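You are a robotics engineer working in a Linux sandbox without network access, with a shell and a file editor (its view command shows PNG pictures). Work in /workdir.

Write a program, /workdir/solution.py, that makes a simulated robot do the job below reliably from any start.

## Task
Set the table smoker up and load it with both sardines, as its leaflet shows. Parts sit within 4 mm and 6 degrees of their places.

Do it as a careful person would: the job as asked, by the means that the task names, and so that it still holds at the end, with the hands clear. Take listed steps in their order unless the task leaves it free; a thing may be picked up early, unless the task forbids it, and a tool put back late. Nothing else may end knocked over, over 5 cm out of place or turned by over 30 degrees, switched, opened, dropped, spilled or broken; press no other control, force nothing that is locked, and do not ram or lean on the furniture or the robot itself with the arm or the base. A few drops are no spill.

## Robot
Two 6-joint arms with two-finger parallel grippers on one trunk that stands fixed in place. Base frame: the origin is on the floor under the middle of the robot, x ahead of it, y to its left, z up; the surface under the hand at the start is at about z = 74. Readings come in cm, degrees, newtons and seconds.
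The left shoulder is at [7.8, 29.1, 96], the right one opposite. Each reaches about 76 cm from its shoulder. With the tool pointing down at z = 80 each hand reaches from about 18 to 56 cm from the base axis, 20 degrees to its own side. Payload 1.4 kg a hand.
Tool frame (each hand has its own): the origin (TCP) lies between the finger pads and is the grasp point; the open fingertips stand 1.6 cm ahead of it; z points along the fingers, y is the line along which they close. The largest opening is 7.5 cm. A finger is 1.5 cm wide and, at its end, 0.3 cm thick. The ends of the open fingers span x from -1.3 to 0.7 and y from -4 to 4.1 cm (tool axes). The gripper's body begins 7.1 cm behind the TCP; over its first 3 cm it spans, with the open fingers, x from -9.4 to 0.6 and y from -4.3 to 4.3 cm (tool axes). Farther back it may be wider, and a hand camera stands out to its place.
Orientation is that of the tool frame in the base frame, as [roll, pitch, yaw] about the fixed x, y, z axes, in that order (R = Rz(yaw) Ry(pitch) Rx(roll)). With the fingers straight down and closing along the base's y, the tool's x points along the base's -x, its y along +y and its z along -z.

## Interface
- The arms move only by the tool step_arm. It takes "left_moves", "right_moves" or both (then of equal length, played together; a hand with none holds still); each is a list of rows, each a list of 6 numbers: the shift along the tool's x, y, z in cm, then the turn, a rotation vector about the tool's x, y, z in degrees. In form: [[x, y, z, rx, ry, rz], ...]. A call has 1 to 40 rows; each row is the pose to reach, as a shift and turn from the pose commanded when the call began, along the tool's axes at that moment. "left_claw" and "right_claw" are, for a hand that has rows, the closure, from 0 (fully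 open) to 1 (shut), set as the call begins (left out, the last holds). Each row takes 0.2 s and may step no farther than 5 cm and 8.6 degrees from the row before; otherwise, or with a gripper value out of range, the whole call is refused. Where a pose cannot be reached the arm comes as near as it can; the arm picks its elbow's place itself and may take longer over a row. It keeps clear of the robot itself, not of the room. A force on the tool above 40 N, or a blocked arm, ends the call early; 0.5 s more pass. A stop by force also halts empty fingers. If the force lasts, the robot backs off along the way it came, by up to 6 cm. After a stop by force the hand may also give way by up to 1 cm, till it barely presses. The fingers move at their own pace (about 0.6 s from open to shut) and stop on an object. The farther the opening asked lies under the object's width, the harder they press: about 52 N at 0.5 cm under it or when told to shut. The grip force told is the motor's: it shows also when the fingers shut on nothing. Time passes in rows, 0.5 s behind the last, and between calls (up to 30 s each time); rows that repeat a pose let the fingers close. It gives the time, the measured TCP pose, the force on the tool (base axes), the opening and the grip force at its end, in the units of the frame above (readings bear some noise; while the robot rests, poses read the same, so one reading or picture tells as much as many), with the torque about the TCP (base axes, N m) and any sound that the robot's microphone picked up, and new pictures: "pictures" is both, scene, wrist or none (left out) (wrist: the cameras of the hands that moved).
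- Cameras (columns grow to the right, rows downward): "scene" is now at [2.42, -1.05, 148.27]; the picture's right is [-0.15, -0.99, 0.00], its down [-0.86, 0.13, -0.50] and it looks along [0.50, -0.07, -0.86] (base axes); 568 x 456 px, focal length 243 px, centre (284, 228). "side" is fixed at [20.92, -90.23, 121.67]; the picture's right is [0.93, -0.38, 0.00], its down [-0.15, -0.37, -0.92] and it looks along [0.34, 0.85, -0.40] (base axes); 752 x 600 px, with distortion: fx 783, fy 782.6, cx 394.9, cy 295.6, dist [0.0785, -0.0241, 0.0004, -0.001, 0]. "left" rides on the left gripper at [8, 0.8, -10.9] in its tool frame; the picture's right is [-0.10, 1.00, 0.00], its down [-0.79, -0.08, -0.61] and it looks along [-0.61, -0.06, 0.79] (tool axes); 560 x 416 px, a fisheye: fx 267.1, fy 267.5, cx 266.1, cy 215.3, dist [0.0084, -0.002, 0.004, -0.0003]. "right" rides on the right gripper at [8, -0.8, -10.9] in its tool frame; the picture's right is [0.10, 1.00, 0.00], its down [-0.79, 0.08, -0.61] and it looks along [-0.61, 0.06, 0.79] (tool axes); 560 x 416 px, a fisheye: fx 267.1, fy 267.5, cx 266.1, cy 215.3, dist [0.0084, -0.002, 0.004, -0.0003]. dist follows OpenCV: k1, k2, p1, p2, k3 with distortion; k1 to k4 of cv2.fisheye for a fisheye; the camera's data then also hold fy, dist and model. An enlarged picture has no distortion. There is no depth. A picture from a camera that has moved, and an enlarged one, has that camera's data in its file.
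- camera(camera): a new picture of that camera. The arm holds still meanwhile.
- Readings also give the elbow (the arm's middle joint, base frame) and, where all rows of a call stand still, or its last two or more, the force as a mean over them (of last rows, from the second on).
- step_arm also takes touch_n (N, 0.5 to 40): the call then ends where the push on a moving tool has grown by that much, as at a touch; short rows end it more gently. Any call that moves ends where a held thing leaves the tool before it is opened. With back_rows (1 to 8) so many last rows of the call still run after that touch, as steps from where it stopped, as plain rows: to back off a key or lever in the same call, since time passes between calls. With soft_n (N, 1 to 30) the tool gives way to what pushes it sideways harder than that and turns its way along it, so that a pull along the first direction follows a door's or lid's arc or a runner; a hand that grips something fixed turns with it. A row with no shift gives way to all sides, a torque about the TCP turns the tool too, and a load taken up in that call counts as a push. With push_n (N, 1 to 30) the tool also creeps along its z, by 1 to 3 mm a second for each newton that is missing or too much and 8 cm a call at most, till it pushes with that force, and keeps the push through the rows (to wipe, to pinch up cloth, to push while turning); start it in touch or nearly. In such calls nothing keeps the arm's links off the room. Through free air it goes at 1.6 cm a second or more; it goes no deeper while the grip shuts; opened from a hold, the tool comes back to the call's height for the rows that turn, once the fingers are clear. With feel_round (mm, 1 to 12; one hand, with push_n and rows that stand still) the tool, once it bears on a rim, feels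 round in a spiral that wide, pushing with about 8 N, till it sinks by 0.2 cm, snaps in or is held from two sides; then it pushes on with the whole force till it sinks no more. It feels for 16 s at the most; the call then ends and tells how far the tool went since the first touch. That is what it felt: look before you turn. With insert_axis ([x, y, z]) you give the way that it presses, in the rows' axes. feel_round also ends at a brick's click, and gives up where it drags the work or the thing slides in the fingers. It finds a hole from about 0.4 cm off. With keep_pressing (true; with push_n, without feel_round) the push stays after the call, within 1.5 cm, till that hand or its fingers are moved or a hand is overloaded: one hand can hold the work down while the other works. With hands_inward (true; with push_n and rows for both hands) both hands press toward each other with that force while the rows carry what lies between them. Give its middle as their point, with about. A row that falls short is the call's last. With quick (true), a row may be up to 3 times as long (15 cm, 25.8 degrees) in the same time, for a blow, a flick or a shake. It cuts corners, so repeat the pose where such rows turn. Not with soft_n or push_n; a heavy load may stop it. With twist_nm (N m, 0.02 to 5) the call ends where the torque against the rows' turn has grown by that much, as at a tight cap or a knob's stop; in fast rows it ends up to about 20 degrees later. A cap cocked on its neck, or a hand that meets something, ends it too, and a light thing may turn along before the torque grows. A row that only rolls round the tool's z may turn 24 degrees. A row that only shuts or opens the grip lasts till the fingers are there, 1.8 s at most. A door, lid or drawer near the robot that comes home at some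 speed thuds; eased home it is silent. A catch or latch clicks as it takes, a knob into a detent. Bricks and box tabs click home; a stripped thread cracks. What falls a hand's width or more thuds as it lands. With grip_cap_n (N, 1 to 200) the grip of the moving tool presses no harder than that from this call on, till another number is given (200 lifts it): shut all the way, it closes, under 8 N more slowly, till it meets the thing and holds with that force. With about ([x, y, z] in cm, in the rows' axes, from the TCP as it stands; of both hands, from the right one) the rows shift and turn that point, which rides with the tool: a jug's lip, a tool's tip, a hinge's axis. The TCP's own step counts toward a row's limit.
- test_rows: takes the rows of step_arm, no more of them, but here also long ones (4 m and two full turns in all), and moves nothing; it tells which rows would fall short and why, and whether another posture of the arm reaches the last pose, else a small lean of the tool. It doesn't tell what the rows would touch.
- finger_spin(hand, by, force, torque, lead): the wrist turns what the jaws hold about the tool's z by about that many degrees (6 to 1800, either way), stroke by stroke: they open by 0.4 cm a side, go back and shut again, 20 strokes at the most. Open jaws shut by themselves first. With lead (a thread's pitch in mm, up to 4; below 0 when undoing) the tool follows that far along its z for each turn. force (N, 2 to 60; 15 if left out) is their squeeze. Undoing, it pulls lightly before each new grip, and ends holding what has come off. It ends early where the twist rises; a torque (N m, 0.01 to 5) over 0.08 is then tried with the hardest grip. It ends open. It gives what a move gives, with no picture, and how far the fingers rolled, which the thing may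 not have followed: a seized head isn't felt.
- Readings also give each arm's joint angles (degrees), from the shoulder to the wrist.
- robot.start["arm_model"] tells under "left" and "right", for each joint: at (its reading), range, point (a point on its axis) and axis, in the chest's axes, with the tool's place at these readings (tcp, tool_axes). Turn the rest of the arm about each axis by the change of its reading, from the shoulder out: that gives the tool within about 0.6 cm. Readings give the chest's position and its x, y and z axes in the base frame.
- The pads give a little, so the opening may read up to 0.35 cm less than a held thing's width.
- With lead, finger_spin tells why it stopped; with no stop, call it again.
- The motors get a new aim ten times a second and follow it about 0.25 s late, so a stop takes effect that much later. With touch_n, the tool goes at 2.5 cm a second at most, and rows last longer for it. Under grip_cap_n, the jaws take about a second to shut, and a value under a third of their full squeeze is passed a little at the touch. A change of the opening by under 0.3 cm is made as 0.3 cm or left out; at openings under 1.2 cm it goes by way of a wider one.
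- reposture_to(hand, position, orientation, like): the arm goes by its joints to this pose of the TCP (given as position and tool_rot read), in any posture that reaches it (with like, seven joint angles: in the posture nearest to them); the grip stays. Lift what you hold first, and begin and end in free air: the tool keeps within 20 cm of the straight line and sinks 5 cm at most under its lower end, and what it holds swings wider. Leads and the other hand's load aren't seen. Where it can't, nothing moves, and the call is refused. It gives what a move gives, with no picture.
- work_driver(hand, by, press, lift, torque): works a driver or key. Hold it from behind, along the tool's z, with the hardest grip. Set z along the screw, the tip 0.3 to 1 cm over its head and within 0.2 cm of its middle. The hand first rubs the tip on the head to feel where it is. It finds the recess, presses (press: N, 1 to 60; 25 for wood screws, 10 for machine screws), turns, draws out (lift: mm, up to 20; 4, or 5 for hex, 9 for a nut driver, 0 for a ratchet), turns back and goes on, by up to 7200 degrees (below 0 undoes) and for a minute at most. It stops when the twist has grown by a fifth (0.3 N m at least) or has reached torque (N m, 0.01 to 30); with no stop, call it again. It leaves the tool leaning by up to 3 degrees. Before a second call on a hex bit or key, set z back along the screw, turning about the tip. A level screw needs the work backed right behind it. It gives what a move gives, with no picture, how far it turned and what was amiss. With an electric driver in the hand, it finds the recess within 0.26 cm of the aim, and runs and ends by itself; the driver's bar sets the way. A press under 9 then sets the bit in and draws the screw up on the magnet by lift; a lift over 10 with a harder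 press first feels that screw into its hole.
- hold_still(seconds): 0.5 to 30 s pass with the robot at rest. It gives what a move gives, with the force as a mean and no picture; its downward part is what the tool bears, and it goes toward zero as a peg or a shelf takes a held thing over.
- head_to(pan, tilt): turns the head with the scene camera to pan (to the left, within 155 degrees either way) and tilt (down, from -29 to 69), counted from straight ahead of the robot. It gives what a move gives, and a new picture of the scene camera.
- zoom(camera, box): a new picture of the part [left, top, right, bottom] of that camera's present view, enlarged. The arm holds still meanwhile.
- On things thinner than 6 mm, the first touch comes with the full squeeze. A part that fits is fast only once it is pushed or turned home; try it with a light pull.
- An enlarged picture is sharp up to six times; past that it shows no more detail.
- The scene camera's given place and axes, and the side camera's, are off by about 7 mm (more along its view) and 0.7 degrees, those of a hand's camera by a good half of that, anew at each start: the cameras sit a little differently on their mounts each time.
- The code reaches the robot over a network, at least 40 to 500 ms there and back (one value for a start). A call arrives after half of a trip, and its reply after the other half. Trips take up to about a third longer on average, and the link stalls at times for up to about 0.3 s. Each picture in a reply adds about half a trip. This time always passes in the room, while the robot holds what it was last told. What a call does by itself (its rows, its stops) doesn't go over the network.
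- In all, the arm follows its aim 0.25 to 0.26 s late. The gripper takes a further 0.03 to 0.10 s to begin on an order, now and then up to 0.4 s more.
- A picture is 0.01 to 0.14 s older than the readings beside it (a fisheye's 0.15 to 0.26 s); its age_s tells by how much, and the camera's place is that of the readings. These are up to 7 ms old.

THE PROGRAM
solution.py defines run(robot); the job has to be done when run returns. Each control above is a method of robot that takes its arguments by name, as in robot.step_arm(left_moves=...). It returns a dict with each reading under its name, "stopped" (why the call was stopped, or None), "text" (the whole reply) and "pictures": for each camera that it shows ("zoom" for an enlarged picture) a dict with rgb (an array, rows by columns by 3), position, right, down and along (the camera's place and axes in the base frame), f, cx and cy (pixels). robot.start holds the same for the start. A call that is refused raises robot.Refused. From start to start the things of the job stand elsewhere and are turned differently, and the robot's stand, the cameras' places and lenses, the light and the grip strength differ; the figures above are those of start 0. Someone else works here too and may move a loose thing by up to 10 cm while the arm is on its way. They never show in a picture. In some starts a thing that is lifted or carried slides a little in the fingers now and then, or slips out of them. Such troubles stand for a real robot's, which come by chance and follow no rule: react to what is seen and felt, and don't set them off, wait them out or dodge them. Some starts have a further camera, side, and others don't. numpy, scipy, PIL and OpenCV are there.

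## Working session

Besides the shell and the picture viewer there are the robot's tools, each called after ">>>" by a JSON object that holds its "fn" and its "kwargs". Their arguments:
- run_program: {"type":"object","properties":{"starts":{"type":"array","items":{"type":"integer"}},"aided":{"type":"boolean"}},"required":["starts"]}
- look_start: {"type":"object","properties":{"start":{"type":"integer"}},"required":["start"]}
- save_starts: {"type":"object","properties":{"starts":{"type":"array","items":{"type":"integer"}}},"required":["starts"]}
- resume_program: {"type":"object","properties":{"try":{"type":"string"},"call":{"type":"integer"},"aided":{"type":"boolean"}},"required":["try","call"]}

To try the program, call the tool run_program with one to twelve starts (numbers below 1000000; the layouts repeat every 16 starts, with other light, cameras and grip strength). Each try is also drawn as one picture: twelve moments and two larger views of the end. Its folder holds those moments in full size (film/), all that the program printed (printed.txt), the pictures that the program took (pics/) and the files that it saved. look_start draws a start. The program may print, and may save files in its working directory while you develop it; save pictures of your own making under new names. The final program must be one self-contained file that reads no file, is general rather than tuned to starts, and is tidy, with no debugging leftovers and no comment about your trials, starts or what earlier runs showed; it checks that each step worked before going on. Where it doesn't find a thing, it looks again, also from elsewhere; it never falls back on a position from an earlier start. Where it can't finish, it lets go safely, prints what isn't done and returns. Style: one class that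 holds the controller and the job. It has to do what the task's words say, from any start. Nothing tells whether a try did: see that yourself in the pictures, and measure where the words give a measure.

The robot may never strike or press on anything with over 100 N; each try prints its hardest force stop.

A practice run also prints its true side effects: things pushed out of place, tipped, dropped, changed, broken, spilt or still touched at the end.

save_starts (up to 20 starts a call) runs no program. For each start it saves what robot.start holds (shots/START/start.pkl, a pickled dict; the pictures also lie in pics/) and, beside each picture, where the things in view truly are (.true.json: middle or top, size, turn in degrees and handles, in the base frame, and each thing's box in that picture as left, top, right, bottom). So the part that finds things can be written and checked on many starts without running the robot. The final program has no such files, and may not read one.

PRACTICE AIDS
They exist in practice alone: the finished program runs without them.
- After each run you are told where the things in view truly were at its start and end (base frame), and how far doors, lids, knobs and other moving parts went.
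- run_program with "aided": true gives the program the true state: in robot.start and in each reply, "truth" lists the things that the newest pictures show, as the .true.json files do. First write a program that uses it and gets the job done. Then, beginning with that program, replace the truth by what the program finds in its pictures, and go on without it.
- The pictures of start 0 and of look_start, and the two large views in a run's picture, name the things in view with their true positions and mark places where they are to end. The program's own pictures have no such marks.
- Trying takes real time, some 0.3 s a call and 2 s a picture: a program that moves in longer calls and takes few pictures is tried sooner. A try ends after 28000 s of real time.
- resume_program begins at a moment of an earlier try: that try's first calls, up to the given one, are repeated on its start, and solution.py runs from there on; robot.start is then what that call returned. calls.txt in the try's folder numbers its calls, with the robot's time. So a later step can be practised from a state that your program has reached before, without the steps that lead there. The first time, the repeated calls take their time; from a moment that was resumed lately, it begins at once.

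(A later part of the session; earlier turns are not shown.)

```bash
cd /workdir; sed -n 255,618p src/p5_job.py
```

```text
        """Searches for the lost parts, each with what it bears."""
        for camera, pictures in self.viewpoints():
            eye = self.world(camera)
            views = [(with_edges(picture), *from_above(picture, eye, region), region) for picture, region in pictures]
            for search_for in (self.find_on_top, self.find_flat, self.find_tumbled):
                for name in PARTS:
                    if name in self.lost and not self.holder(name):
                        search_for(name, camera, eye, views)
            if all(map(self.holder, self.lost)):
                return
        if self.lost != {'tray'} or self.ground is None:
            raise RuntimeError('not found: ' + ', '.join(sorted(self.lost)))

    def members(self, name):
        return [(SHAPES[kind(part)], self.relative(name, part)[0]) for part in self.group(name)] or [(SHAPES[kind(name)], EYE)]

    def offers(self, name, eye, views, stances, loose, things=()):
        """Likely poses of a part as seen from eye, the best first, each with the picture that shows it. Stances are its
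        poses before it is turned about the upright and shifted along the table. The edges of things don't count for it."""
        what, members, least, found = kind(name), self.members(name), LEAST_SHARE[kind(name)] - .1, []
        known = [(SHAPES[other], inv(eye) @ T) for other, T in things]
        for (picture, view, above, region), stance in itertools.product(views, stances):
            step, yaws = .4 if what in HEADINGS else .8, range(0, 360 if tilt(stance) else HEADINGS.get(what, 180), 5)
            for place in candidates(view, above, region, [(shape, stance @ T) for shape, T in members], step, yaws):
                T = inv(eye) @ place @ stance
                ray = np.r_[T[:3, 3], 0, 0, 0] / np.linalg.norm(T[:3, 3])
                covariance = turned(loose + spread(.3, .3), inv(eye)) + 3 * loose[2, 2] * np.outer(ray, ray)
                fit = match(picture, members, T, covariance, [(*thing, .08) for thing in known])
                share = fit.share - (.7 * borrowed(picture, members, fit.pose, known) if known and fit.share > least else 0)
                found += [(share, fit.pose, picture)] * bool(share > least)
        return [offer for _, *offer in sorted(found, key=lambda entry: -entry[0])]

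    def underneath(self, T, *ignored):
        """The parts that are known to stand where T is."""
        return {name for name, place in self.layout().items() if not (self.holder(name) or name in self.lost or name in ignored)
                and (np.abs(apply(inv(place), T[:3, 3])[:2]) < HALF_SIZE[kind(name)] + .5).all()}

    def find_flat(self, name, camera, eye, views):
        """Searches for a part lying flat on the table, or a fish on the tray."""
        what, group = kind(name), self.group(name)
        loose = spread((.5, .5, .05), (.3, .3, 3 * (what not in ROUND)))
        for seen, picture in self.offers(name, eye, views, [flat(z=TABLE)], loose):
            eye = self.world(camera)
            T = eye @ seen
            covered = self.underneath(T, *group)
            if covered - ({'tray'} if what == 'sardine' else set()):
                continue
            level = TABLE + FISH_BED * bool(covered)
            T = flat(*(T[:2, 3] + (eye[:2, 3] - T[:2, 3]) * (level - T[2, 3]) / (eye[2, 3] - T[2, 3])), level, heading(T))
            if len(group) > 1 and abs(heading(inv(self.world(name)) @ T)) > 90:
                T = T @ flat(yaw=180)
            picture = self.close_up([(name, T)]) if camera == 'scene' else picture
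            if what == 'sardine':
                edges, wide = with_edges(picture), turned(4 * loose, inv(eye))
                fits = [match(edges, self.members(name), inv(eye) @ T @ flat(yaw=flip), wide) for flip in (0, 180)]
                T = eye @ max(fits, key=lambda fit: fit.score).pose
            doubt = spread((.7, .7, .03), (.1, .1, 3 * (what not in ROUND)))
            if self.confirm(name, camera, picture, flat(*T[:2, 3], level, heading(T)), doubt, False):
                return

    def find_on_top(self, name, camera, eye, views):
        """Searches for a part that was last known on top of other things, lying near there."""
        if name in self.local and self.world(name)[2, 3] > TABLE + 2:
            self.find_near(name, camera, eye, views, [flat(z=self.world(name)[2, 3])], 10)

    def find_tumbled(self, name, camera, eye, views):
        """Searches for a part that was let go or seated, lying in any way on the table or in the pan."""
        if name in self.unsure or self.parent.get(name):
            levels = [TABLE + .5] + [self.world('pan')[2, 3] + 2.5] * ('pan' in self.done)
            self.find_near(name, camera, eye, views, [flat(z=level) @ T for level in levels for T in tumbles(kind(name))], 26)

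    def find_near(self, name, camera, eye, views, stances, reach):
        last, things = self.world(name)[:2, 3], self.around(name)
        loose = spread((.5, .5, 1.2), (7, 7, 3))
        low, high = np.repeat(last - reach, 2), np.repeat(last + reach, 2)
        views = [(*view, np.clip(region, low, high)) for *view, region in views]
        for seen, picture in self.offers(name, eye, [view for view in views if np.diff(view[-1])[::2].min() > 2], stances, loose, things):
            T = self.world(camera) @ seen
            if beyond(T[:3, 3], self.ground) < 10 and could_rest(kind(name), T, things):
                if self.confirm(name, camera, self.close_up([(name, T)]) if camera == 'scene' else picture, T, loose, True):
                    return

    def around(self, name):
        """The other things that are known to stand on the table."""
        return others(self.layout(), *self.group(name), *self.lost, *filter(self.holder, self.layout()))

    def confirm(self, name, camera, picture, T, covariance, unsure):
        """Takes a part to be at T if the picture bears that out."""
        before, was_unsure = (self.parent.get(name), self.local.get(name)), set(self.unsure)
        self.put(name, None, T, covariance)
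        (self.unsure.add if unsure else self.unsure.discard)(name)
        shares = self.observe(camera, picture, [name])
        if max(shares.get(part, 0) for part in self.group(name)) > 1:
            self.lost -= set(self.group(name))
            return True
        if before[1] is None:
            del self.local[name], self.parent[name]
        else:
            self.put(name, *before, covariance)
        self.unsure = was_unsure
        return False

    # ------------------------------------------------------------ moving

    def sag(self, hand, q):
        """How far the joints yield to the load at these angles."""
        if self.hold is None or self.parent[self.hold.name] != hand:
            return np.zeros(6)
        heights = [(forward(hand, q + step) @ self.local[self.hold.name])[2, 3] for step in np.vstack([np.zeros(6), np.eye(6)])]
        return -WEIGHT[kind(self.hold.name)] * GIVE * np.degrees(np.array(heights[1:]) - heights[0])

    def drive(self, hand, route):
        """Leads the joints along a route of readings. Each joint's aim is set beyond its goal by its sag and its
        friction, and both are learnt from where the moves end. A long lead is eased off at the end; friction then holds."""
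        start, aim = joints(hand, self.given[hand])[:6], joints(hand, self.command[hand])[:6]
        lag, aims, way, last = self.lag[hand], [], np.zeros(6), start.copy()
        for q in route:
            moving = np.abs(q - last) > .03
            way[moving], last[moving] = np.sign(q - last)[moving], q[moving]
            lead = lag[:, 0] + way * lag[:, 1] - self.sag(hand, q)
            step = between(forward(hand, q), forward(hand, q + lead))
            length = max(np.linalg.norm(step[:3]), .7 * np.degrees(np.linalg.norm(step[3:])))
            aim = np.where((way != 0) | (len(route) > 6), q + lead * min(1, LONGEST_LEAD / length), aim)
            aims.append(aim)
        self.send(hand, aims + [aim, aim - .8 * way * lag[:, 1]] * int(length > RESTING_LEAD))
        end = joints(hand, self.given[hand])[:6]
        far, short = np.abs(end - start)[1:4].sum(), aim - end + self.sag(hand, end)
        for j, covariance in enumerate(self.lag_covariance[hand]):
            covariance += np.diag([.05 + (.012 if j in (1, 2, 3) else .004) * far, .01 + .002 * far]) ** 2
            if way[j]:
                seen = np.array([1, way[j]])
                gain = covariance @ seen / (seen @ covariance @ seen + STICTION[j] ** 2)
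                lag[j] += gain * (short[j] - seen @ lag[j])
                covariance -= np.outer(gain, seen @ covariance)
        lag[:, 1] = np.clip(lag[:, 1], .55 * FRICTION, 1.6 * FRICTION)

    def send(self, hand, aims):
        """Commands these joint angles one after another, in rows short enough."""
        poses = [self.command[hand]]
        for aim in aims:
            start, step = poses[-1], between(poses[-1], forward(hand, np.clip(aim, *JOINT_RANGE)))
            count = int(max(np.linalg.norm(step[:3]) / 4.5, np.degrees(np.linalg.norm(step[3:])) / 8)) + 1
            poses += [nudge(start, step * (index + 1) / count) for index in range(count)]
        poses = poses[1:] + poses[-1:]
        for first in range(0, len(poses), 40):
            steps = [between(EYE, inv(self.command[hand]) @ T) for T in poses[first:first + 40]]
            rows = [[float(value) for value in np.r_[step[:3], np.degrees(step[3:])]] for step in steps]
            reply = self.note(self.robot.step_arm(**{hand + '_moves': rows}))
            self.command[hand] = poses[first:first + 40][-1]
            if reply['stopped']:
                self.command[hand] = self.given[hand]
                self.lag_covariance[hand][:, 0, 0] += 1
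                if 'left the tool' in reply['stopped'] and self.group(hand):
                    self.drop()
                raise RuntimeError(f"the {hand} hand was stopped: {reply['stopped']}")

    def grip(self, hand, opening, squeeze=200):
        rows = [[0.] * 6] * (10 if squeeze < 200 else 4)
        closure = float(np.clip(1 - opening / 7.5, 0, 1))
        self.note(self.robot.step_arm(**{hand + '_moves': rows, hand + '_claw': closure}, grip_cap_n=squeeze))

    def move(self, hand, *goals, pace=2.0):
        """Takes the true tool through these poses, easing in and out of each."""
        route, start = [], self.world(hand)
        for goal in goals:
            route += [within_reach(hand, T @ inv(self.local[hand])) for T in eased(start, goal, pace)]
            start = goal
        self.drive(hand, route)

    def travel(self, hand, goal):
        """Goes up, across just high enough to clear everything, and down to goal."""
        start, load = self.world(hand), self.group(hand)
        points = np.vstack([hull(self.opening[hand])] + [apply(inv(start) @ self.world(name), SKELETON[kind(name)]) for name in load])
        across = np.array(eased(flat(z=-start[2, 3]) @ start, flat(z=-goal[2, 3]) @ goal, 2))
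        swept, things = apply(across, points), others(self.layout(), *load)
        strays = [apply(self.world(part), SKELETON[kind(part)])[:, 2].max() - TABLE for name in self.lost - set(load) for part in self.group(name)]
        unknown = max(strays + [TALLEST])
        if load and not strays:
            unknown *= beyond(swept, self.ground) > 2
        berth = 2.2 + 2 * np.sqrt(self.uncertainty(None, hand)[2, 2])
        height = max(min(start[2, 3], goal[2, 3]), TABLE + berth - (swept[..., 2] - unknown).min())
        while room(swept + [0, 0, height], things).min() < berth:
            height += .5
        self.move(hand, *(flat(z=max(0, height - T[2, 3])) @ T for T in (start, goal)), goal, pace=2.0 if load else 3.0)

    def park(self, hand):
        """Takes a hand out of the way. The last bit goes by reposture_to, after which its command is known for sure."""
        if self.command[hand] is not PARKED[hand]:
            if self.scene is not None:
                self.travel(hand, PARKED[hand])
            orientation = Rotation.from_matrix(PARKED[hand][:3, :3]).as_euler('xyz', degrees=True)
            self.note(self.robot.reposture_to(hand=hand, position=PARKED[hand][:3, 3].tolist(), orientation=orientation.tolist()))
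            self.command[hand], self.lag[hand][:, 0] = PARKED[hand], SAG

    def miss(self, frame, points, goal):
        """How far points of a frame are from where they would be with the frame at goal."""
        return apply(goal, points) - apply(self.world(frame), points)

    def is_near(self, frame, points, goal, sideways, upright=np.inf):
        shifts = self.miss(frame, points, goal)
        return np.linalg.norm(shifts[:, :2], axis=1).max() < sideways and abs(shifts[:, 2].mean()) < upright and np.ptp(shifts[:, 2]) < 2.6 * upright

    def trim(self, frame, points, goal, upright_weight):
        """Shifts points of a hand or its load toward goal by a small step, turning only joints that are worth their stiction.
        Tells whether they followed."""
        hand, shifts, weights = self.holder(frame), self.miss(frame, points, goal), np.array([1, 1, upright_weight])
        riding = apply(inv(self.given[hand]) @ self.world(frame), points)
        q = joints(hand, self.given[hand])[:6]
        now, *stepped = (forward(hand, q + step) for step in np.vstack([np.zeros(6), .01 * np.eye(6)]))
        effects = [np.r_[((apply(T, riding) - apply(now, riding)) * weights).ravel(), TURN_WEIGHT * between(now, T)[3:]] for T in stepped]
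        slope = np.vstack([np.transpose(effects) / .01, .04 * np.eye(6)])
        wanted = np.r_[(shifts * weights).ravel(), TURN_WEIGHT * between(self.world(frame), goal)[3:], np.zeros(6)]
        plans = []
        for used in map(np.array, itertools.product((False, True), repeat=6)):
            if used.any():
                step = np.zeros(6)
                step[used] = np.linalg.lstsq(slope[:, used], wanted, rcond=None)[0]
                beyond = (np.abs(np.clip(q + step, *(JOINT_RANGE + [[1.5], [-1.5]])) - q - step)[used] ** 2).sum()
                plans.append((((slope @ step - wanted) ** 2).sum() + .5 * ((slope * STICTION)[:, used] ** 2).sum() + beyond, step))
        step = min(plans, key=lambda plan: plan[0])[1]
        self.drive(hand, [q + step * share for share in (.3, .7, 1)])
        return (slope @ step) @ slope @ (joints(hand, self.given[hand])[:6] - q) > .2 * ((slope @ step) ** 2).sum()

    def steer(self, frame, points, goal, watch, sideways):
        """Brings points of a hand or its load to goal() by the arm's readings, till watch() no longer shows a miss.
        Where they don't follow, it stops pushing."""
        hand, stalls = self.holder(frame), 0
        for _ in range(3):
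            for _ in range(7):
                if self.is_near(frame, points, goal(), sideways, .3) or stalls == 3:
                    break
                if not stalls:
                    lag = self.lag[hand].copy()
                stalls = 0 if self.trim(frame, points, goal(), sideways / .3) else stalls + 1
            if stalls == 3:
                self.relax(hand, lag)
            watch()
            if self.is_near(frame, points, goal(), 1.3 * sideways, .4) or stalls == 3:
                break
        if not self.is_near(frame, points, goal(), 1, 1):
            raise RuntimeError(f'the {hand} hand does not get where it should')

    def relax(self, hand, lag):
        """Takes the push out of a hand that has met something, and goes back to the lag known before that."""
        self.lag[hand], q = lag, joints(hand, self.given[hand])[:6]
        self.send(hand, [q + lag[:, 0] - self.sag(hand, q)])

    def lower(self, frame, points, above, level, sideways):
        """Lowers points of a hand or its load bit by bit to above(level), keeping them in line. Ends early on contact."""
        hand = self.holder(frame)
        aim, waited, stalls = np.inf, 0, 0
        while True:
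            height = -self.miss(frame, points, above(0))[:, 2].mean()
            in_line = self.is_near(frame, points, above(0), sideways) or waited == 2
            stalls = (stalls + 1) * (height > aim + .25)
            if not stalls:
                lag = self.lag[hand].copy()
            if height < level + .15 or stalls == 3 or (in_line and height > aim + .7):
                self.lag[hand] = lag
                return height
            if in_line or aim == np.inf:
                aim = min(aim, height)
                aim -= np.clip(aim - level, .3, .6) * in_line
            waited = (waited + 1) * (not in_line)
            self.trim(frame, points, above(aim), .6)

    # ------------------------------------------------------------ handling

    def pick(self, name, hand, grasp):
        """Shuts the hand on a part, watching all the way down that the part stays where it was."""
        what, planned = kind(name), self.world(name)

        def above(height):
            return flat(z=height) @ self.world(name) @ grasp.pose

        def watch():
            self.look(hand, name)
            if name in self.lost or np.linalg.norm(self.miss(name, SKELETON[what], planned), axis=1).max() > 3:
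                raise RuntimeError(f'the {name} is not where it was')

        def highest(opening, gap):
            """The height from which on down the hand comes nearer than gap to other things."""
            heights = np.arange(0, 18, .2)
            gaps = room(apply(above(0), hull(opening)) + heights[:, None, None] * [0, 0, 1], things).min(1)
            return heights[gaps < gap].max(initial=0)

        wide, things = min(grasp.opening + 1, 7.5), others(self.layout(), name)
        opening = wide if (room(apply(above(0), hull(wide)), things) > BERTH + .15).all() else grasp.opening
        top = max(grasp.depth - .3, highest(opening, .45))
        first = max(7, top + 3, highest(max(opening, self.opening[hand]), 2) + 1)
        self.attempt = hand, above(0)
        self.travel(hand, above(first))
        self.grip(hand, opening)
        watch()
        for height in np.linspace(first, top + 1.3, 2 + int((first - top) / 7))[1:]:
            self.move(hand, above(height), pace=1.2)
            watch()
        for _ in range(3):
            self.steer(hand, FINGERTIPS, lambda: above(top + .8), watch, .2)
            if self.lower(hand, FINGERTIPS, above, .05, .22) < .45:
                break
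        else:
            raise RuntimeError(f'the fingers do not get round the {name}')
        watch()
        self.hold = Hold(name, hand, grasp, self.world(name), self.lag[hand].copy())
        self.grip(hand, 0, SQUEEZE.get(what, 200))
        if not self.is_gripping():
            raise RuntimeError(f'the fingers shut to {self.opening[hand]} cm on the {name}')

    def is_gripping(self):
        width = self.hold.grasp.width
        return max(width - .7, .1) < self.opening[self.hold.hand] < width + .4

    def lift(self, name, hand, grasp, height=3.5):
        """Picks a part and takes it up; between the pads it is squared up."""
        self.pick(name, hand, grasp)
        step, square = between(EYE, inv(grasp.pose) @ self.relative(name, hand)[0]), grasp.width < 1
        T = inv(grasp.pose @ nudge(EYE, step * [1, 0, 1, kind(name) == 'sardine', 1, not square]))
        arm, roll = lever(T[:3, 3]), 2 if kind(name) in ('pan', 'sardine') else .7
        self.put(name, hand, T, arm @ spread((.15, .05, .15), (roll, 2, .6 if square else 2)) @ arm.T)
        self.unsure.discard(name)
        self.change_load(hand, name)
        self.move(hand, flat(z=height) @ self.world(hand), pace=height / 4)
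        self.watch_load()

    def change_load(self, hand, name):
        """Notes that an arm bends differently as it takes up a part or is rid of it."""
        self.lag_covariance[hand][1:5, 0, 0] += .1
        self.doubt(hand, min(WEIGHT[kind(name)] / 4, 1) * self.leeway(hand))

    def watch_load(self, support=None, closely=False):
        """Looks at the load and at what it is to stand on. A small load, which is easily hidden, is told by its width."""
        name, hand = self.hold[:2]
        self.look(hand, name, *self.chain(support))
        if not self.is_gripping() or (name in self.lost and kind(name) not in SMALL):
            raise RuntimeError(f'the {name} is not in the hand as it was')
        if support or closely:
            self.inspect(name, *self.chain(support))
        self.lost.discard(name)
        if support in self.lost:
            raise RuntimeError(f'the {support} is not where it was')

    def seat(self, place, from_afar):
        """Takes the load to its place in its support, lining it up above each narrow passage on the way.
        Where it catches, it is drawn up and tried again a little to one side."""
        name, hand = self.hold[:2]
        what = kind(name)
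        (support, _, gates, clearance, _, bias), foot, shift = SEATS[what], FOOT[what], (0, 0)
        bottom, deep_enough = (0, .7 * gates[-1]) if gates[-1] else (.12, 1.2)

        def above(height):
            return flat(-bias, 0, height) @ self.world(support) @ place @ flat(*shift)

        def watch():
            self.watch_load(support)

        def heights():
            return -self.miss(name, foot, above(0))[:, 2]

        def passes(gate, level):
            hover = gate + (1 if gate else .6)
            if heights().min() < hover - 1:
                self.move(hand, flat(z=hover - heights().min()) @ self.world(hand), pace=.6)
                watch()
```

```bash
cd /workdir; cat dev/mk.sh; cat dev/wrapper.py | head -60; diff /tmp/main_036.py dev/main.py
```

```text
#!/bin/sh
cd /workdir/src; cat p?_*.py > /workdir/dev/main.py
import sys; sys.path.insert(0,'/workdir/dev')
from tracer import run
1628c1628
<         self.unsure.add(name)
---
>         self.unsure.update(self.group(name))
1738a1739,1740
>                 if name in self.unsure:
>                     self.settle(name, SEATS[kind(name)].height, SEATS[kind(name)].slack)
1754a1757,1759
>                     if fit is not None and fit < 1 and name in set(self.done) - self.unsure:
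>                         self.unsure.add(name)
>                         fit = self.inspect(*self.chain(name)).get(name)
```

```bash
cd /workdir; cat src/p1_geometry.py src/p2_shapes.py
```

```text
"""Sets up the table smoker and loads it with both sardines. Lengths are in cm, angles in degrees."""
import heapq
import itertools
from collections import Counter, namedtuple

import cv2
import numpy as np
from scipy.spatial import ConvexHull
from scipy.spatial.distance import cdist
from scipy.spatial.transform import Rotation

TABLE = 74.0
TOPPLED = 60  # the tilt from which on a part no longer counts as upright
HANDS = ('left', 'right')
EYE = np.eye(4)


# ---------------------------------------------------------------- poses

def pose(position=(0, 0, 0), axes=np.eye(3)):
    T = np.eye(4)
    T[:3, :3], T[:3, 3] = axes, position
    return T


def turn(radians):
    return cv2.Rodrigues(np.asarray(radians, float).reshape(3, 1))[0]


def flat(x=0, y=0, z=0, yaw=0):
    return pose((x, y, z), turn([0, 0, np.radians(yaw)]))


def heading(T):
    return np.degrees(np.arctan2(T[1, 0], T[0, 0]))


def tilt(T):
    return np.degrees(np.arccos(np.clip(T[2, 2], -1, 1)))


def inv(T):
    return pose(-T[:3, :3].T @ T[:3, 3], T[:3, :3].T)


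def apply(T, points):
    return np.asarray(points) @ np.swapaxes(T[..., :3, :3], -1, -2) + (T[:3, 3] if T.ndim == 2 else T[:, None, :3, 3])


def nudge(T, step):
    """T shifted by step[:3] and turned about its own origin by step[3:] (radians)."""
    return pose(T[:3, 3] + step[:3], turn(step[3:]) @ T[:3, :3])


def between(A, B):
    """The nudge that takes A to B."""
    return np.r_[B[:3, 3] - A[:3, 3], Rotation.from_matrix(B[:3, :3] @ A[:3, :3].T).as_rotvec()]


def spread(shift, angle):
    """Covariance of a nudge with these standard deviations."""
    return np.diag(np.r_[np.ones(3) * shift, np.ones(3) * np.radians(angle)] ** 2)


def lever(arm):
    """How a nudge of a body acts at a point that far from its pivot."""
    return np.block([[np.eye(3), np.cross(np.eye(3), arm).T], [np.zeros((3, 3)), np.eye(3)]])


def both(T):
    """T's axes, for both halves of a nudge."""
    return np.kron(np.eye(2), T[:3, :3])


def turned(covariance, T):
    return both(T) @ covariance @ both(T).T


def tool(position, side=180, lean=0):
    """Fingers down, the hand's camera on the given side, the hand leaning toward it."""
    return flat(*position, side) @ pose(axes=np.diag([1., -1, -1]) @ turn([0, -np.radians(lean), 0]))


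# ---------------------------------------------------------------- arm

UPPER_ARM, FOREARM, WRIST, HAND, ROLL_OFFSET, STRAIGHT_ELBOW = 26.4, 25.22, 7.39, 16.6, 4.44, 13.74
SHOULDER = {'left': np.array([6., 30, 96]), 'right': np.array([6., -30, 96])}
BODY_FRONT = 19
HAND_CORNERS = np.array([(x, side * y, z) for x, y, z in ((10, 2, -12), (1, 4.5, -7), (-9.4, 4.5, -7)) for side in (-1, 1)])


def joints(hand, T):
    """Six joint angles for tool poses, and seventh the distance from shoulder to wrist."""
    x, z = T[..., :3, 0], T[..., :3, 2]
    wrist = T[..., :3, 3] - ROLL_OFFSET * x - HAND * z - SHOULDER[hand]
    swing = np.arctan2(wrist[..., 1], wrist[..., 0])
    ahead = np.stack([np.cos(swing), np.sin(swing), 0 * swing], -1)
    pitch = np.arctan2((z * ahead).sum(-1), z[..., 2]) % (2 * np.pi)
    sideways = np.arcsin(np.clip(z[..., 1] * ahead[..., 0] - z[..., 0] * ahead[..., 1], -1, 1))
    out = np.hypot(wrist[..., 0], wrist[..., 1]) - 2 - WRIST * np.sin(pitch)
    up = wrist[..., 2] - WRIST * np.cos(pitch)
    span = np.hypot(out, up)
    bend = np.arccos(np.clip((span ** 2 - UPPER_ARM ** 2 - FOREARM ** 2) / (2 * UPPER_ARM * FOREARM), -1, 1))
    shoulder = np.arctan2(out, up) - np.arctan2(FOREARM * np.sin(bend), UPPER_ARM + FOREARM * np.cos(bend))
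    unrolled = ahead * np.cos(pitch)[..., None] - np.array([0, 0, 1.]) * np.sin(pitch)[..., None]
    roll = np.arctan2((np.cross(unrolled, x) * z).sum(-1), (unrolled * x).sum(-1))
    elbow = bend + np.radians(STRAIGHT_ELBOW)
    angles = np.stack([swing, shoulder, elbow, pitch - shoulder - elbow, sideways, roll], -1)
    return np.concatenate([np.degrees(angles), span[..., None]], -1)


def forward(hand, q):
    """The tool pose at these joint angles."""
    swing, shoulder, elbow, wrist, sideways, roll = np.radians(q[:6])
    ahead, across = np.array([np.cos(swing), np.sin(swing), 0]), np.array([-np.sin(swing), np.cos(swing), 0])

    def link(angle):
        return ahead * np.sin(angle) + np.array([0, 0, np.cos(angle)])

    pitch = shoulder + elbow + wrist
    place = (SHOULDER[hand] + 2 * ahead + UPPER_ARM * link(shoulder) + WRIST * link(pitch)
             + FOREARM * link(shoulder + elbow - np.radians(STRAIGHT_ELBOW)))
    z, unrolled = link(pitch) * np.cos(sideways) + across * np.sin(sideways), link(pitch + np.pi / 2)
    x = unrolled * np.cos(roll) + np.cross(z, unrolled) * np.sin(roll)
    return pose(place + ROLL_OFFSET * x + HAND * z, np.c_[x, np.cross(z, x), z])


def strain(hand, T):
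    """Grows as tool poses near the arm's limits or the robot's body; infinite a little beyond them."""
    inward = -(T[..., 0, :3] @ HAND_CORNERS.T).min(-1) - T[..., 0, 3]
    q = np.concatenate([np.abs(joints(hand, T)[..., 3:]), inward[..., None]], -1)
    easy, limit = np.array([72, 45, 90, 46, -BODY_FRONT - 2.5]), np.array([85, 75, 113, 50.6, -BODY_FRONT])
    over = np.maximum((q - easy) / (limit - easy), 0)
    return np.where(over.max(-1) < 1.15, (over ** 3 + 10 * np.maximum(over - 1, 0)) @ [1, 1, 1, 2, 1], np.inf)


def within_reach(hand, T):
    """The joint angles for a tool pose, leant outward a little and then drawn toward the shoulder as far as needed."""
    toward = np.r_[SHOULDER[hand][:2] - T[:2, 3], 0]
    toward /= np.linalg.norm(toward)
    steps = [np.r_[toward * max(0, .4 * (n - 4)), np.radians(min(n, 4)) * np.cross([0, 0, 1], toward)] for n in np.arange(0, 24, .5)]
    q = joints(hand, np.array([nudge(T, step) for step in steps]))
    return q[np.argmax((q[:, 6] < 51.4) & (np.abs(q[:, 3]) < 86.5)), :6]


def eased(start, goal, pace):
    """Tool poses from start to goal, about pace apart; the camera swings round on the robot's side."""
    sides = [np.degrees(np.arctan2(T[0, 1], -T[1, 1])) % 360 for T in (start, goal)]
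    A, B = (pose(T[:3, 3], (flat(yaw=-side) @ T)[:3, :3]) for T, side in zip((start, goal), sides))
    step, swing = between(A, B), sides[1] - sides[0]
    length = max(np.linalg.norm(step[:3]), np.hypot(swing, np.degrees(np.linalg.norm(step[3:]))) / 2.5)
    shares = np.linspace(0, 1, int(1.5 * length / pace) + 2 + 2 * (length > .3))[1:]
    return [pose(T[:3, 3], (flat(yaw=sides[0] + swing * share) @ T)[:3, :3])
            for share in shares ** 2 * (3 - 2 * shares) for T in [nudge(A, step * share)]]


# ---------------------------------------------------------------- shapes
# Each has its origin in the middle of its foot and its x axis along its length. Lines, circles (radius, z) and the
# flanks of rods (end, end, radius) or of a fish's body (x, half width) are what a camera sees as edges; along gaps it
# should see none. Boxes and tubes (inner radius, outer radius, z0, z1) hide what is behind them, lattices other parts only.

Shape = namedtuple('Shape', 'lines boxes circles rods tubes body lattices gaps', defaults=((),) * 8)


def mirrored(items, axes=(0, 1)):
    items = [np.array(item, float) for item in items]
    for axis in axes:
        items += [item * np.where(np.arange(3) == axis, -1, 1) for item in items]
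    return items


def path(*points):
    return list(zip(points[:-1], points[1:]))


def rectangle(x, y, z, corner=0.0):
    return (mirrored([((x, corner - y, z), (x, y - corner, z))], (0,))
            + mirrored([((corner - x, y, z), (x - corner, y, z))], (1,)))


def block(x, y, z0, z1):
    return rectangle(x, y, z1) + rectangle(x, y, z0) + mirrored([((x, y, z0), (x, y, z1))])


def upright(radius, z0, z1):
    return (0, 0, z0), (0, 0, z1), radius


def stand_shape():
    post = (path((7.7, 6.4, .42), (7.7, 6.4, 7.4), (9.8, 6.4, 7.4), (9.8, 4.3, 7.4), (9.8, 4.3, .42))
            + path((7.7, 6, .42), (7.7, 6, 7.4), (9.4, 6, 7.4), (9.4, 4.3, 7.4), (9.4, 4.3, .42))
            + path((9.8, 6.4, 0), (9.8, 6.4, 7.4)))
    bar = [((x, -y, z), (x, y, z)) for x, y in ((7.25, 6), (9.8, 4.3)) for z in (5.75, 6.15)]
    base = mirrored([((-7.7, 6.4, .42), (7.7, 6.4, .42))], (1,)) + mirrored([((9.8, -4.3, .42), (9.8, 4.3, .42))], (0,))
    return Shape(lines=rectangle(9.8, 6.4, 0) + base + mirrored(post) + mirrored(bar, (0,)),
                 boxes=[((-9.8, -6.4, 0), (9.8, 6.4, .42))] + mirrored([((7.25, -6.2, 5.75), (9.8, 6.2, 6.15))], (0,))
                 + mirrored([((7.7, 6, 0), (9.8, 6.4, 7.4)), ((9.4, 4.3, 0), (9.8, 6.4, 7.4))]),
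                 circles=[(2.7, 1.25), (3.1, 1.25), (2.7, .42), (3.1, .42)], tubes=[(2.7, 3.1, 0, 1.25)])


def pan_shape():
    ledge = [((x, -5.6, z), (x, 5.6, z)) for x, z in ((7.95, 4.05), (7.95, 3.75), (9, 4.05))]
    handle = [((10.6, -2, z), (10.6, 2, z)) for z in (5.3, 6.55)]
    rims = [line for size in ((9.2, 5.8, 7.8), (9, 5.6, 7.8), (9.2, 5.8, 0), (9, 5.57, .33)) for line in rectangle(*size, .4)]
    end = [((9, -5.6, 0), (9.2, 5.6, 7.8)), ((7.95, -5.6, 3.75), (9, 5.6, 4.05)), ((9.2, -2, 5.4), (10.6, 2, 6.6))]
    return Shape(lines=rims + mirrored([((9.15, 5.68, 0), (9.15, 5.68, 7.8))]) + mirrored(ledge + handle, (0,)),
                 boxes=[((-9.2, -5.8, 0), (9.2, 5.8, .2))] + mirrored(end, (0,))
                 + mirrored([((-9, 5.6, 0), (9, 5.8, 7.8))], (1,)),
                 circles=[(2.45, .75), (2.8, .75), (2.45, .2), (2.8, .2)], tubes=[(2.45, 2.8, 0, .75)])


def plate_shape():
    legs = (mirrored([((x, -5.3, 0), (x, 5.3, 0)) for x in (7.38, 7.65)], (0,))
            + mirrored([((7.65, 5.3, 0), (7.65, 5.3, 2.5)), ((7.38, 5.3, 0), (7.38, 5.3, 2.23))]))
    return Shape(lines=rectangle(7.65, 5.3, 2.5) + legs + mirrored([((-7.38, 5.3, 2.23), (7.38, 5.3, 2.23))], (1,))
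                 + block(2, .18, 2.5, 3.4),
                 boxes=[((-7.65, -5.3, 2.23), (7.65, 5.3, 2.5)), ((-2, -.18, 2.5), (2, .18, 3.4))]
                 + mirrored([((7.38, -5.3, 0), (7.65, 5.3, 2.5))], (0,)))


def rack_shape():
    wires = mirrored([((x, 2.8, .3), (x, 4.3, .3)) for x in np.linspace(-7.93, 7.93, 11)], (1,))
    return Shape(lines=block(2.45, .15, .4, 2.97), boxes=[((-2.45, -.15, .4), (2.45, .15, 2.97))],
                 rods=[(*rod, .15) for rod in rectangle(8.55, 5.15, .15, .3)] + [(*wire, .1) for wire in wires],
                 lattices=[((-8.7, -5.3, 0), (8.7, 5.3, .25))], gaps=mirrored([((x, -4.5, .2), (x, 4.5, .2)) for x in (9.1, 9.4)], (0,)))


def fingers_shape(opening):
    """The edges of the fingers that their camera sees, in the tool frame."""
    y = opening / 2
    return Shape(lines=mirrored(path((.9, y + .12, -5.25), (.9, y, -1.4), (.9, y, 1.25), (.9, y + .2, 1.25),
                                     (.9, y + .6, -1.4), (.9, y + 2.3, -5.55)), (1,)))


def gripper_shape(opening):
    """What the hand hides, in the tool frame."""
    y = opening / 2
    finger = [((back, y, z0), (1, y + thick, z1))
              for z0, z1, back, thick in ((0, 1.6, -2, .5), (-1.5, 0, -3.4, .8), (-3, -1.5, -5, 1.4), (-6, -3, -9.4, 2.4))]
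    return Shape(boxes=mirrored(finger, (1,)) + [((-9.4, -4.5, -9), (1, 4.5, -5.5)), ((-7.3, -2.9, -17), (-1.5, 2.9, -7))])


def arm_shapes(hand, T):
    """The camera's stalk, the wrist and the forearm of a hand at T, each with its pose."""
    swing, shoulder, elbow, wrist = joints(hand, T)[:4]
    link = flat(*apply(T, [-ROLL_OFFSET, 0, -HAND]), swing) @ pose(axes=turn(np.radians([0, shoulder + elbow + wrist, 0])))
    return [(Shape(boxes=[((0, -.5, -12.5), (9.5, .5, -11))]), T),
            (Shape(boxes=[((-9.5, -2, -3.2), (-1, 2, 1.5)), ((-7, -2, -7), (-2, 2, 0))]), link),
            (Shape(boxes=[((-3.3, -2.3, -25), (1.5, 2.3, 2))]), link @ pose((0, 0, -WRIST), turn(np.radians([0, -wrist, 0]))))]


SHAPES = {
    'stand': stand_shape(),
    'pan': pan_shape(),
    'plate': plate_shape(),
    'burner': Shape(circles=[(2.5, 0), (2.5, 2.5), (1.65, 3), (1.65, 3.6), (1.35, 3.6)],
                    rods=[upright(2.5, 0, 2.5), upright(1.65, 3, 3.6)], tubes=[(0, 2.5, 0, 2.5), (0, 1.65, 0, 3.6)]),
    'cup': Shape(circles=[(2.25, 0), (2.25, 2), (2.12, 2), (2.12, 1.95)], rods=[upright(2.25, 0, 2)],
                 tubes=[(0, 2.25, 0, 1.7), (2.12, 2.25, 0, 2)]),
    'rack': rack_shape(),
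    'lid': Shape(lines=rectangle(8.7, 5.3, 0), gaps=rectangle(8.7, 5.3, 1.05, 1),
                 boxes=[((-9.27, -5.87, .8), (9.27, 5.87, 1.05)), ((-8.7, -5.3, 0), (8.7, 5.3, .8))],
                 rods=[upright(1.4, 2.1, 3.6)] + [(*rod, .14) for rod in rectangle(9.28, 5.88, .925)],
                 circles=[(1.4, 2.1), (1.4, 3.6)], tubes=[(0, 1.4, 2.1, 3.6)]),
    'tray': Shape(lines=rectangle(8, 6.25, .8, 1.2) + rectangle(7.75, 6, .9, 1.2), boxes=[((-7.7, -6, 0), (7.7, 6, .25))],
                  lattices=mirrored([((7.75, -6.25, 0), (8, 6.25, .9))], (0,)) + mirrored([((-8, 6, 0), (8, 6.25, .9))], (1,))),
    'sardine': Shape(lines=mirrored(path((5.2, .42, .8), (7.03, 1.41, .8), (5.77, 0, .8)), (1,)) + path((-6.8, -.15, .8), (-6.8, .15, .8)),
                     body=[(-6.8, .15), (-6.55, .38), (-5.6, .85), (-4, 1.19), (-1.7, 1.33), (1, 1.23), (3.3, .84), (5.2, .31)],
                     boxes=[((-4, -.8, .35), (1, .8, 1.25))], lattices=[((-5, -1.3, .5), (2.5, 1.3, 1.1)), ((-6.8, -.9, 0), (6.8, .9, 1.6))]),
}
CUP_ENDS = Shape(circles=[(r, z) for r in (.5, 1, 1.5) for z in (0, 2)], tubes=[(0, 2.25, 0, 2)])
CUP_OVER = pose((0, 0, 2), np.diag([1., -1, -1]))


def kind(name):
    return name.split()[0]


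def outline(shape, eye, step):
    """Points along the shape's edges as seen from eye, their directions, and a number for each edge, below zero for gaps."""
    lines = [np.array(line, float) for line in shape.lines]
    for side in (-1, 1):
        for a, b, r in shape.rods:
            ends = np.array([a, b], float)
            axis = (ends[1] - ends[0]) / np.linalg.norm(ends[1] - ends[0])
            toward = eye - ends[0] - axis * (axis @ (eye - ends[0]))
            far = max(np.linalg.norm(toward), r)
            lines.append(ends + r / far * (r / far * toward + side * np.sqrt(1 - (r / far) ** 2) * np.cross(axis, toward)))
        if shape.body:
            x, r = np.array(shape.body).T
            y, z = eye[1], (eye[2] - .75) / .59
            a = np.arctan2(z, y) + side * np.arccos(np.clip((r + np.gradient(r, x) * (eye[0] - x)) / np.hypot(y, z), -.8, .8))
            lines += [np.array(line) for line in path(*np.c_[x, r * np.cos(a), .75 + .59 * r * np.sin(a)])]
    points, ways, numbers = [], [], []
    for number, (a, b) in enumerate([*shape.gaps, *lines], -len(shape.gaps)):
        length = np.linalg.norm(b - a)
        n = max(1, int(length / step))
        points.append(a + (np.arange(n)[:, None] + .5) / n * (b - a))
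        ways.append(np.tile((b - a) / length, (n, 1)))
        numbers.append(np.full(n, number))
    for number, (r, z) in enumerate(shape.circles):
        n = max(16, int(2 * np.pi * r / step))
        a = (np.arange(n) + .5) * 2 * np.pi / n
        points.append(np.c_[r * np.cos(a), r * np.sin(a), np.full(n, z)])
        ways.append(np.c_[-np.sin(a), np.cos(a), 0 * a])
        numbers.append(len(lines) + 4 * number + np.arange(n) * 4 // n)
    return np.vstack(points), np.vstack(ways), np.concatenate(numbers)


def hidden(shape, points, eye, grow):
    """Which points the shape hides from eye: grown a little for other things, shrunk for its own edges."""
    ray = eye - points
    ray[np.abs(ray) < 1e-9] = 1e-9
    result = np.zeros(len(points), bool)
    if shape.boxes:
        boxes = np.sort([*shape.boxes, *shape.lattices * (grow > 0)], axis=1)
        a, b = ((boxes[:, 0] - grow - points[:, None]) / ray[:, None], (boxes[:, 1] + grow - points[:, None]) / ray[:, None])
        result |= (np.maximum(np.minimum(a, b).max(2), 0) < np.minimum(np.maximum(a, b).min(2), 1)).any(1)
    for inner, outer, z0, z1 in shape.tubes:
        a, b = (z0 - grow - points[:, 2]) / ray[:, 2], (z1 + grow - points[:, 2]) / ray[:, 2]
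        enter, leave = np.maximum(np.minimum(a, b), 0), np.minimum(np.maximum(a, b), 1)
        closest = np.clip(-(points[:, :2] * ray[:, :2]).sum(1) / (ray[:, :2] ** 2).sum(1), enter, leave)
        r = [np.linalg.norm(points[:, :2] + t[:, None] * ray[:, :2], axis=1) for t in (enter, leave, closest)]
        result |= (enter < leave) & (r[2] < outer + grow) & (np.maximum(r[0], r[1]) > (inner - grow if inner else -1))
    return result


def distance(shape, points, upright):
    """From points to the shape; zero inside it and, as hands come from above, under the boxes of an upright one."""
    result = np.full(points.shape[:-1], np.inf)
    for box in list(shape.boxes) + list(shape.lattices):
        low, high = np.sort(np.array(box, float), axis=0)
        low[2] -= 20 * upright
        result = np.minimum(result, (np.maximum(np.maximum(low - points, points - high), 0) ** 2).sum(-1))
    for inner, outer, z0, z1 in shape.tubes:
        r, z = np.hypot(points[..., 0], points[..., 1]), points[..., 2]
        result = np.minimum(result, (r - np.clip(r, inner, outer)) ** 2 + (z - np.clip(z, z0, z1)) ** 2)
    return np.sqrt(result)


def room(points, things):
    """From points to the nearest of things, a list of (kind, pose)."""
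    result = np.full(points.shape[:-1], 9.0)
    for what, T in things:
        local = apply(inv(T), points.reshape(-1, 3)).reshape(points.shape)
        near = (np.abs(local[..., :2]) < HALF_SIZE[what] + 4).all(-1) & (local[..., 2] < 12)
        result[near] = np.minimum(result[near], distance(SHAPES[what], local[near], tilt(T) < TOPPLED))
    return result


SKELETON = {what: outline(shape._replace(gaps=()), np.array([0, 0, 50.]), 1.2)[0] for what, shape in SHAPES.items()}
HALF_SIZE = {what: np.abs(points[:, :2]).max(0) for what, points in SKELETON.items()}
```

```bash
cd /workdir; cat src/p3_vision.py
```

```text
# ---------------------------------------------------------------- pictures

DIRECTIONS = 12
Match = namedtuple('Match', 'pose share score count information pull')


def camera_pose(picture):
    u, _, v = np.linalg.svd(np.array([picture['right'], picture['down'], picture['along']], float).T)
    return pose(picture['position'], u @ v)


def project(picture, points):
    """Pixels of points given in the camera's frame."""
    if picture.get('model') == 'fisheye':
        r = np.hypot(points[..., 0], points[..., 1]) + 1e-9
        a = np.arctan2(r, points[..., 2])
        scale = a * np.polyval(np.r_[np.array(picture['dist'])[::-1], 1], a * a) / r
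    else:
        scale = 1 / np.maximum(points[..., 2], 1e-3)
    focal = np.array([picture['f'], picture.get('fy', picture['f'])])
    return points[..., :2] * scale[..., None] * focal + [picture['cx'] - .5, picture['cy'] - .5]


def in_view(picture, points):
    pixels = project(picture, points)
    inside = ((pixels > 2) & (pixels < np.array(picture['rgb'].shape[1::-1]) - 3)).all(-1)
    return inside & (points[..., 2] > np.maximum(.56 * np.linalg.norm(points, axis=-1), 1))


def with_edges(picture, cover=(), fish=None):
    """The picture with its gradient tensor and, for each direction, the distance to the nearest edge in quarter pixels.
    Edges are left out within the hull of cover, points in the camera's frame. For a fish at that distance, thin bright
    lines such as wires are left out too, and the blue-green of its back counts for more."""
    light = np.log(picture['rgb'].astype(np.float32) + 30)
    if fish:
        wire = cv2.getStructuringElement(cv2.MORPH_ELLIPSE, (int(.45 * picture['f'] / fish) // 2 * 2 + 1,) * 2)
        light = np.dstack([cv2.morphologyEx(light.mean(2), cv2.MORPH_OPEN, wire),
                           4 * cv2.GaussianBlur(light[..., 1:].mean(2) - light[..., 0], (0, 0), 1.2)])
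    light = cv2.GaussianBlur(light, (0, 0), .9)
    gx, gy = cv2.Scharr(light, -1, 1, 0) / 32, cv2.Scharr(light, -1, 0, 1) / 32
    xx, xy, yy = (gx * gx).mean(2), (gx * gy).mean(2), (gy * gy).mean(2)
    angle, strength = .5 * np.arctan2(2 * xy, xx - yy), np.sqrt(np.hypot(2 * xy, xx - yy))
    noise = max(.008, 3 * float(np.percentile(strength, 35)))
    mask = np.ones_like(strength)
    if len(cover):
        cv2.fillConvexPoly(mask, cv2.convexHull(np.clip(project(picture, cover), -2000, 2000).astype(np.int32)), 0)
        mask = cv2.erode(mask, np.ones((9, 9)))
        xx, xy, yy, strength = xx * mask, xy * mask, yy * mask, strength * mask
    x, y = np.meshgrid(*(np.arange(n, dtype=np.float32) for n in strength.shape[::-1]))
    ridge = strength > noise
    for side in (-1, 1):
        ridge &= strength >= cv2.remap(strength, x + side * np.cos(angle), y + side * np.sin(angle), cv2.INTER_LINEAR)
    nearest = []
    for k in range(DIRECTIONS):
        on = ridge & (np.cos(2 * (angle - k * np.pi / DIRECTIONS)) > np.cos(2.2 * np.pi / DIRECTIONS))
        on &= cv2.boxFilter(on.astype(np.uint8), -1, (5, 5), normalize=False) >= 4
        nearest.append(np.minimum(4 * cv2.distanceTransform((~on).astype(np.uint8), cv2.DIST_L2, 3), 255))
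    return dict(picture, cover=cover, clear=mask > 0, tensor=np.dstack([xx, xy, yy]), noise=noise,
                nearest=np.array(nearest, np.uint8))


def seen_edges(picture, members, T, blockers, count):
    """Edge points of members, (shape, pose in a frame that is at T from the camera), which neither they nor
    blockers, (shape, pose from the camera, margin), hide; with their directions and edge numbers."""
    found = []
    blockers = list(blockers) + [(shape, T @ M, -.02) for shape, M in members]
    for index, (shape, M) in enumerate(members):
        points, ways, numbers = outline(shape, inv(T @ M)[:3, 3], .15 if shape.body else .3)
        found.append((apply(M, points), ways @ M[:3, :3].T, np.where(numbers < 0, -1, numbers + 1000 * index)))
    points, ways, numbers = (np.concatenate(column) for column in zip(*found))
    keep = np.flatnonzero(in_view(picture, apply(T, points)))
    x, y = project(picture, apply(T, points[keep])).astype(int).T
    keep = keep[picture['clear'][y, x]]
    for shape, B, margin in blockers:
        keep = keep[~hidden(shape, apply(inv(B) @ T, points[keep]), inv(B)[:3, 3], margin)]
    keep = keep[np.linspace(0, len(keep) - 1, min(count, len(keep))).astype(int)]
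    return points[keep], ways[keep], numbers[keep]


def linearised(picture, T, points, ways):
    """Pixels of edge points, the edges' normals there, and how the pixels move with a nudge of T."""
    placed = apply(T, points)
    pixels = project(picture, placed)
    slope = np.stack([project(picture, placed + step) - pixels for step in np.eye(3) * 1e-3], -1) * 1e3
    along = (slope @ (ways @ T[:3, :3].T)[..., None])[..., 0]
    along /= np.linalg.norm(along, axis=1)[:, None] + 1e-9
    return pixels, np.c_[-along[:, 1], along[:, 0]], np.concatenate([slope, np.cross((placed - T[:3, 3])[:, None], slope)], -1)


def direction_bins(normals):
    return np.round(np.arctan2(normals[:, 1], normals[:, 0]) / np.pi * DIRECTIONS).astype(int) % DIRECTIONS


def signs(numbers):
    return np.where(numbers < 0, -1, 1)


def search(picture, members, T0, covariance, blockers, tries=1200):
    """The pose near T0 whose edges lie closest to the picture's, by an annealed random search."""
    random = np.random.default_rng(0)
    root = np.linalg.cholesky(covariance + 1e-10 * np.eye(6))
    height, width = picture['rgb'].shape[:2]
    best, pool, blur = np.zeros(6), None, None
    while True:
        T = nudge(T0, root @ best)
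        points, ways, numbers = seen_edges(picture, members, T, blockers, 200)
        if len(points) < 12:
            return T
        pixels, normals, slope = linearised(picture, T, points, ways)
        slope = slope @ root
        across = np.einsum('ni,nij->nj', normals, slope)
        stiffness = across.T @ across / len(points)
        if pool is None:
            if np.trace(stiffness) < .7:
                return T
            blur = float(np.clip(np.sqrt(np.trace(stiffness)) / 3, 1.5, 9))
            pool = np.vstack([best, 1.3 * random.standard_normal((2 * tries, 6))])
        else:
            steps = random.standard_normal((tries, 6)) @ np.linalg.cholesky(np.linalg.inv(2 * np.eye(6) + stiffness / blur ** 2)).T
            pool = np.vstack([pool, pool[(random.random(tries) ** 2 * len(pool)).astype(int)] + steps * random.uniform(.3, 1.2, (tries, 1))])
        x, y = (np.clip(pixels[:, i] + (pool - best) @ slope[:, i].T + .5, 0, size - 1).astype(int) for i, size in enumerate((width, height)))
        gain = 1 / (1 + (np.arange(256) / 4 / blur) ** 2)
        score = gain[picture['nearest'].ravel()[(direction_bins(normals) * height + y) * width + x]] @ signs(numbers) / len(points)
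        pool = pool[np.argsort(.004 * (pool ** 2).sum(1) - score)[:60]]
        best = pool[0]
        if blur < 1.1:
            return nudge(T0, root @ best)
        blur *= .72


def edge_offsets(picture, pixels, normals, reach):
    """How far along its normal each point is from an edge of the picture (99 for none), and that edge's weight."""
    steps = np.arange(-reach - .5, reach + .6, .5)
    places = (pixels[:, None] + steps[:, None] * normals[:, None]).astype(np.float32)
    xx, xy, yy = np.moveaxis(cv2.remap(picture['tensor'], places[..., 0], places[..., 1], cv2.INTER_LINEAR), -1, 0)
    nx, ny = normals[:, :1], normals[:, 1:]
    across = xx * nx * nx + 2 * xy * nx * ny + yy * ny * ny
    profile = cv2.GaussianBlur(np.sqrt(np.maximum(across - 4 * (xx + yy - across), 0)).astype(np.float32), (5, 1), .9)
    before, here, after = profile[:, :-2], profile[:, 1:-1], profile[:, 2:]
    peak = (here >= before) & (here > after) & (here > .8 * picture['noise'])
    offset = steps[1:-1] + .25 * (before - after) / np.minimum(before - 2 * here + after, -1e-9)
    weight = here / (here + 2 * picture['noise'])
    chosen = np.arange(len(pixels)), np.where(peak, weight / (1 + (2 * offset / reach) ** 2), 0).argmax(1)
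    return np.where(peak[chosen], offset[chosen], 99.), weight[chosen] * peak[chosen]


def match(picture, members, T0, covariance, blockers=()):
    """Fits members, expected at T0 from the camera, to the picture's edges. Gives the pose, the share of their edge
    points that met an edge, a finer score, and the evidence on the nudge from T0 as an information matrix and vector."""
    T = search(picture, members, T0, covariance, blockers)
    prior = np.linalg.inv(covariance + 1e-10 * np.eye(6))
    for turn_number, reach in enumerate((3, 3, 2.5, 2.5, 2, 2)):
        if turn_number % 3 == 0:
            points, ways, numbers = seen_edges(picture, members, T, blockers, 600)
        if len(points) < 12:
            return Match(T0, 0., 0., 0, np.zeros((6, 6)), np.zeros(6))
        pixels, normals, slope = linearised(picture, T, points, ways)
        across = np.einsum('ni,nij->nj', normals, slope)
        offset, weight = edge_offsets(picture, pixels, normals, reach)
        variance = .3 ** 2 + (.03 * np.linalg.norm(across[:, :3], axis=1)) ** 2
        _, edge, size = np.unique(numbers, return_inverse=True, return_counts=True)
        weighted = across.T * weight * (numbers >= 0) / variance / (1 + offset ** 2 / (4 * variance)) ** 2 / (2 + size[edge] / 4)
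        information, pull = weighted @ across, weighted @ (offset + across @ between(T0, T))
        T = nudge(T0, np.linalg.solve(information + prior, pull))
    met = np.abs(offset[numbers >= 0]) < 1.5
    return Match(T, met.sum() / max(len(met), 1), np.mean(signs(numbers) / (1 + offset ** 2)), len(met), information, pull)


def borrowed(picture, members, T, known):
    """The share of the edge points of members, at T from the camera, that lie along edges of known things."""
    blockers = [(shape, B, -.02) for shape, B in known]
    own, other = (linearised(picture, B, *seen_edges(picture, shapes, B, blockers, 3000)[:2]) for shapes, B in ((members, T), (known, EYE)))
    return ((cdist(own[0], other[0]) < 2.5) & (np.abs(own[1] @ other[1].T) > .96)).any(1).mean()


def tempered(found, floor):
    """A match's evidence, made no surer than the covariance floor allows."""
    softening = np.linalg.inv(np.eye(6) + found.information @ floor)
    return softening @ found.information, softening @ found.pull


def faces_as_taken(picture, T, blockers):
    """Whether the end of a cup at T that the camera sees looks as it should, the top speckled with chips and the bottom
    plain; None if too little of it shows."""
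    points = seen_edges(picture, [(CUP_ENDS, EYE)], T, blockers, 600)[0]
    facing = -T[:3, 2] @ T[:3, 3] / np.linalg.norm(T[:3, 3])
    if len(points) < 35 or abs(facing) < .25:
        return None
    x, y = project(picture, apply(T, points)).round().astype(int).T
    blue = np.log(cv2.blur(picture['rgb'], (3, 3))[y, x, 2] + 30.)
    return (np.median(np.abs(blue[2:] - blue[:-2])) > .09) == (facing > 0)


def from_above(picture, camera, region):
    """The picture as its camera would take it looking straight down, cut to a region (x0, x1, y0, y1) of the table."""
    x0, x1, y0, y1 = region
    above, scale = pose(camera[:3, 3], np.diag([1., -1, -1])), 9
    view = dict(f=scale * (camera[2, 3] - TABLE), cx=scale * (camera[0, 3] - x0), cy=scale * (y1 - camera[1, 3]))
    x, y = np.meshgrid(np.arange(x0, x1, 1 / scale) + .5 / scale, np.arange(y1, y0, -1 / scale) - .5 / scale)
    pixels = project(picture, apply(inv(camera), np.dstack([x, y, np.full_like(x, TABLE)]))).astype(np.float32)
    rgb = cv2.remap(picture['rgb'], pixels[..., 0], pixels[..., 1], cv2.INTER_LINEAR, borderMode=cv2.BORDER_REFLECT)
    return with_edges(dict(view, rgb=rgb)), above


def candidates(view, above, region, members, step, yaws, count=6):
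    """The likeliest ways to turn members about the upright and shift them along the table, in a view from above."""
    xs, ys = np.arange(region[0], region[1], step), np.arange(region[2], region[3], step)
    gain = (1 / (1 + (np.arange(256) / 4 / (5 * step)) ** 2)).astype(np.float32)
    gains = gain[np.pad(view['nearest'], ((0, 0), (1, 1), (1, 1)), constant_values=255)]
    scores = np.zeros((len(yaws), len(ys), len(xs)), np.float32)
    for score, yaw in zip(scores, yaws):
        T = inv(above) @ flat(xs.mean(), ys.mean(), 0, yaw)
        points, ways, numbers = seen_edges(view, members, T, (), 100)
        pixels, normals, slope = linearised(view, T, points, ways)
        for (u, v), k, scale, sign in zip(pixels + 1.5, direction_bins(normals), slope[:, 0, 0], signs(numbers)):
            rows = np.clip(v - scale * (ys - ys.mean()), 0, gains.shape[1] - 1).astype(int)
            columns = np.clip(u + scale * (xs - xs.mean()), 0, gains.shape[2] - 1).astype(int)
            score += int(sign) * gains[k][rows][:, columns]
    places = []
    for _ in range(count):
        k, j, i = np.unravel_index(scores.argmax(), scores.shape)
        places.append(flat(xs[i], ys[j], 0, yaws[k]))
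        alike = np.abs((np.array(yaws) - yaws[k] + 180) % 360 - 180) < 100
        scores[np.ix_(alike | (yaws[-1] < 180), np.abs(ys - ys[j]) < 2.5, np.abs(xs - xs[i]) < 2.5)] = 0
    return places
```

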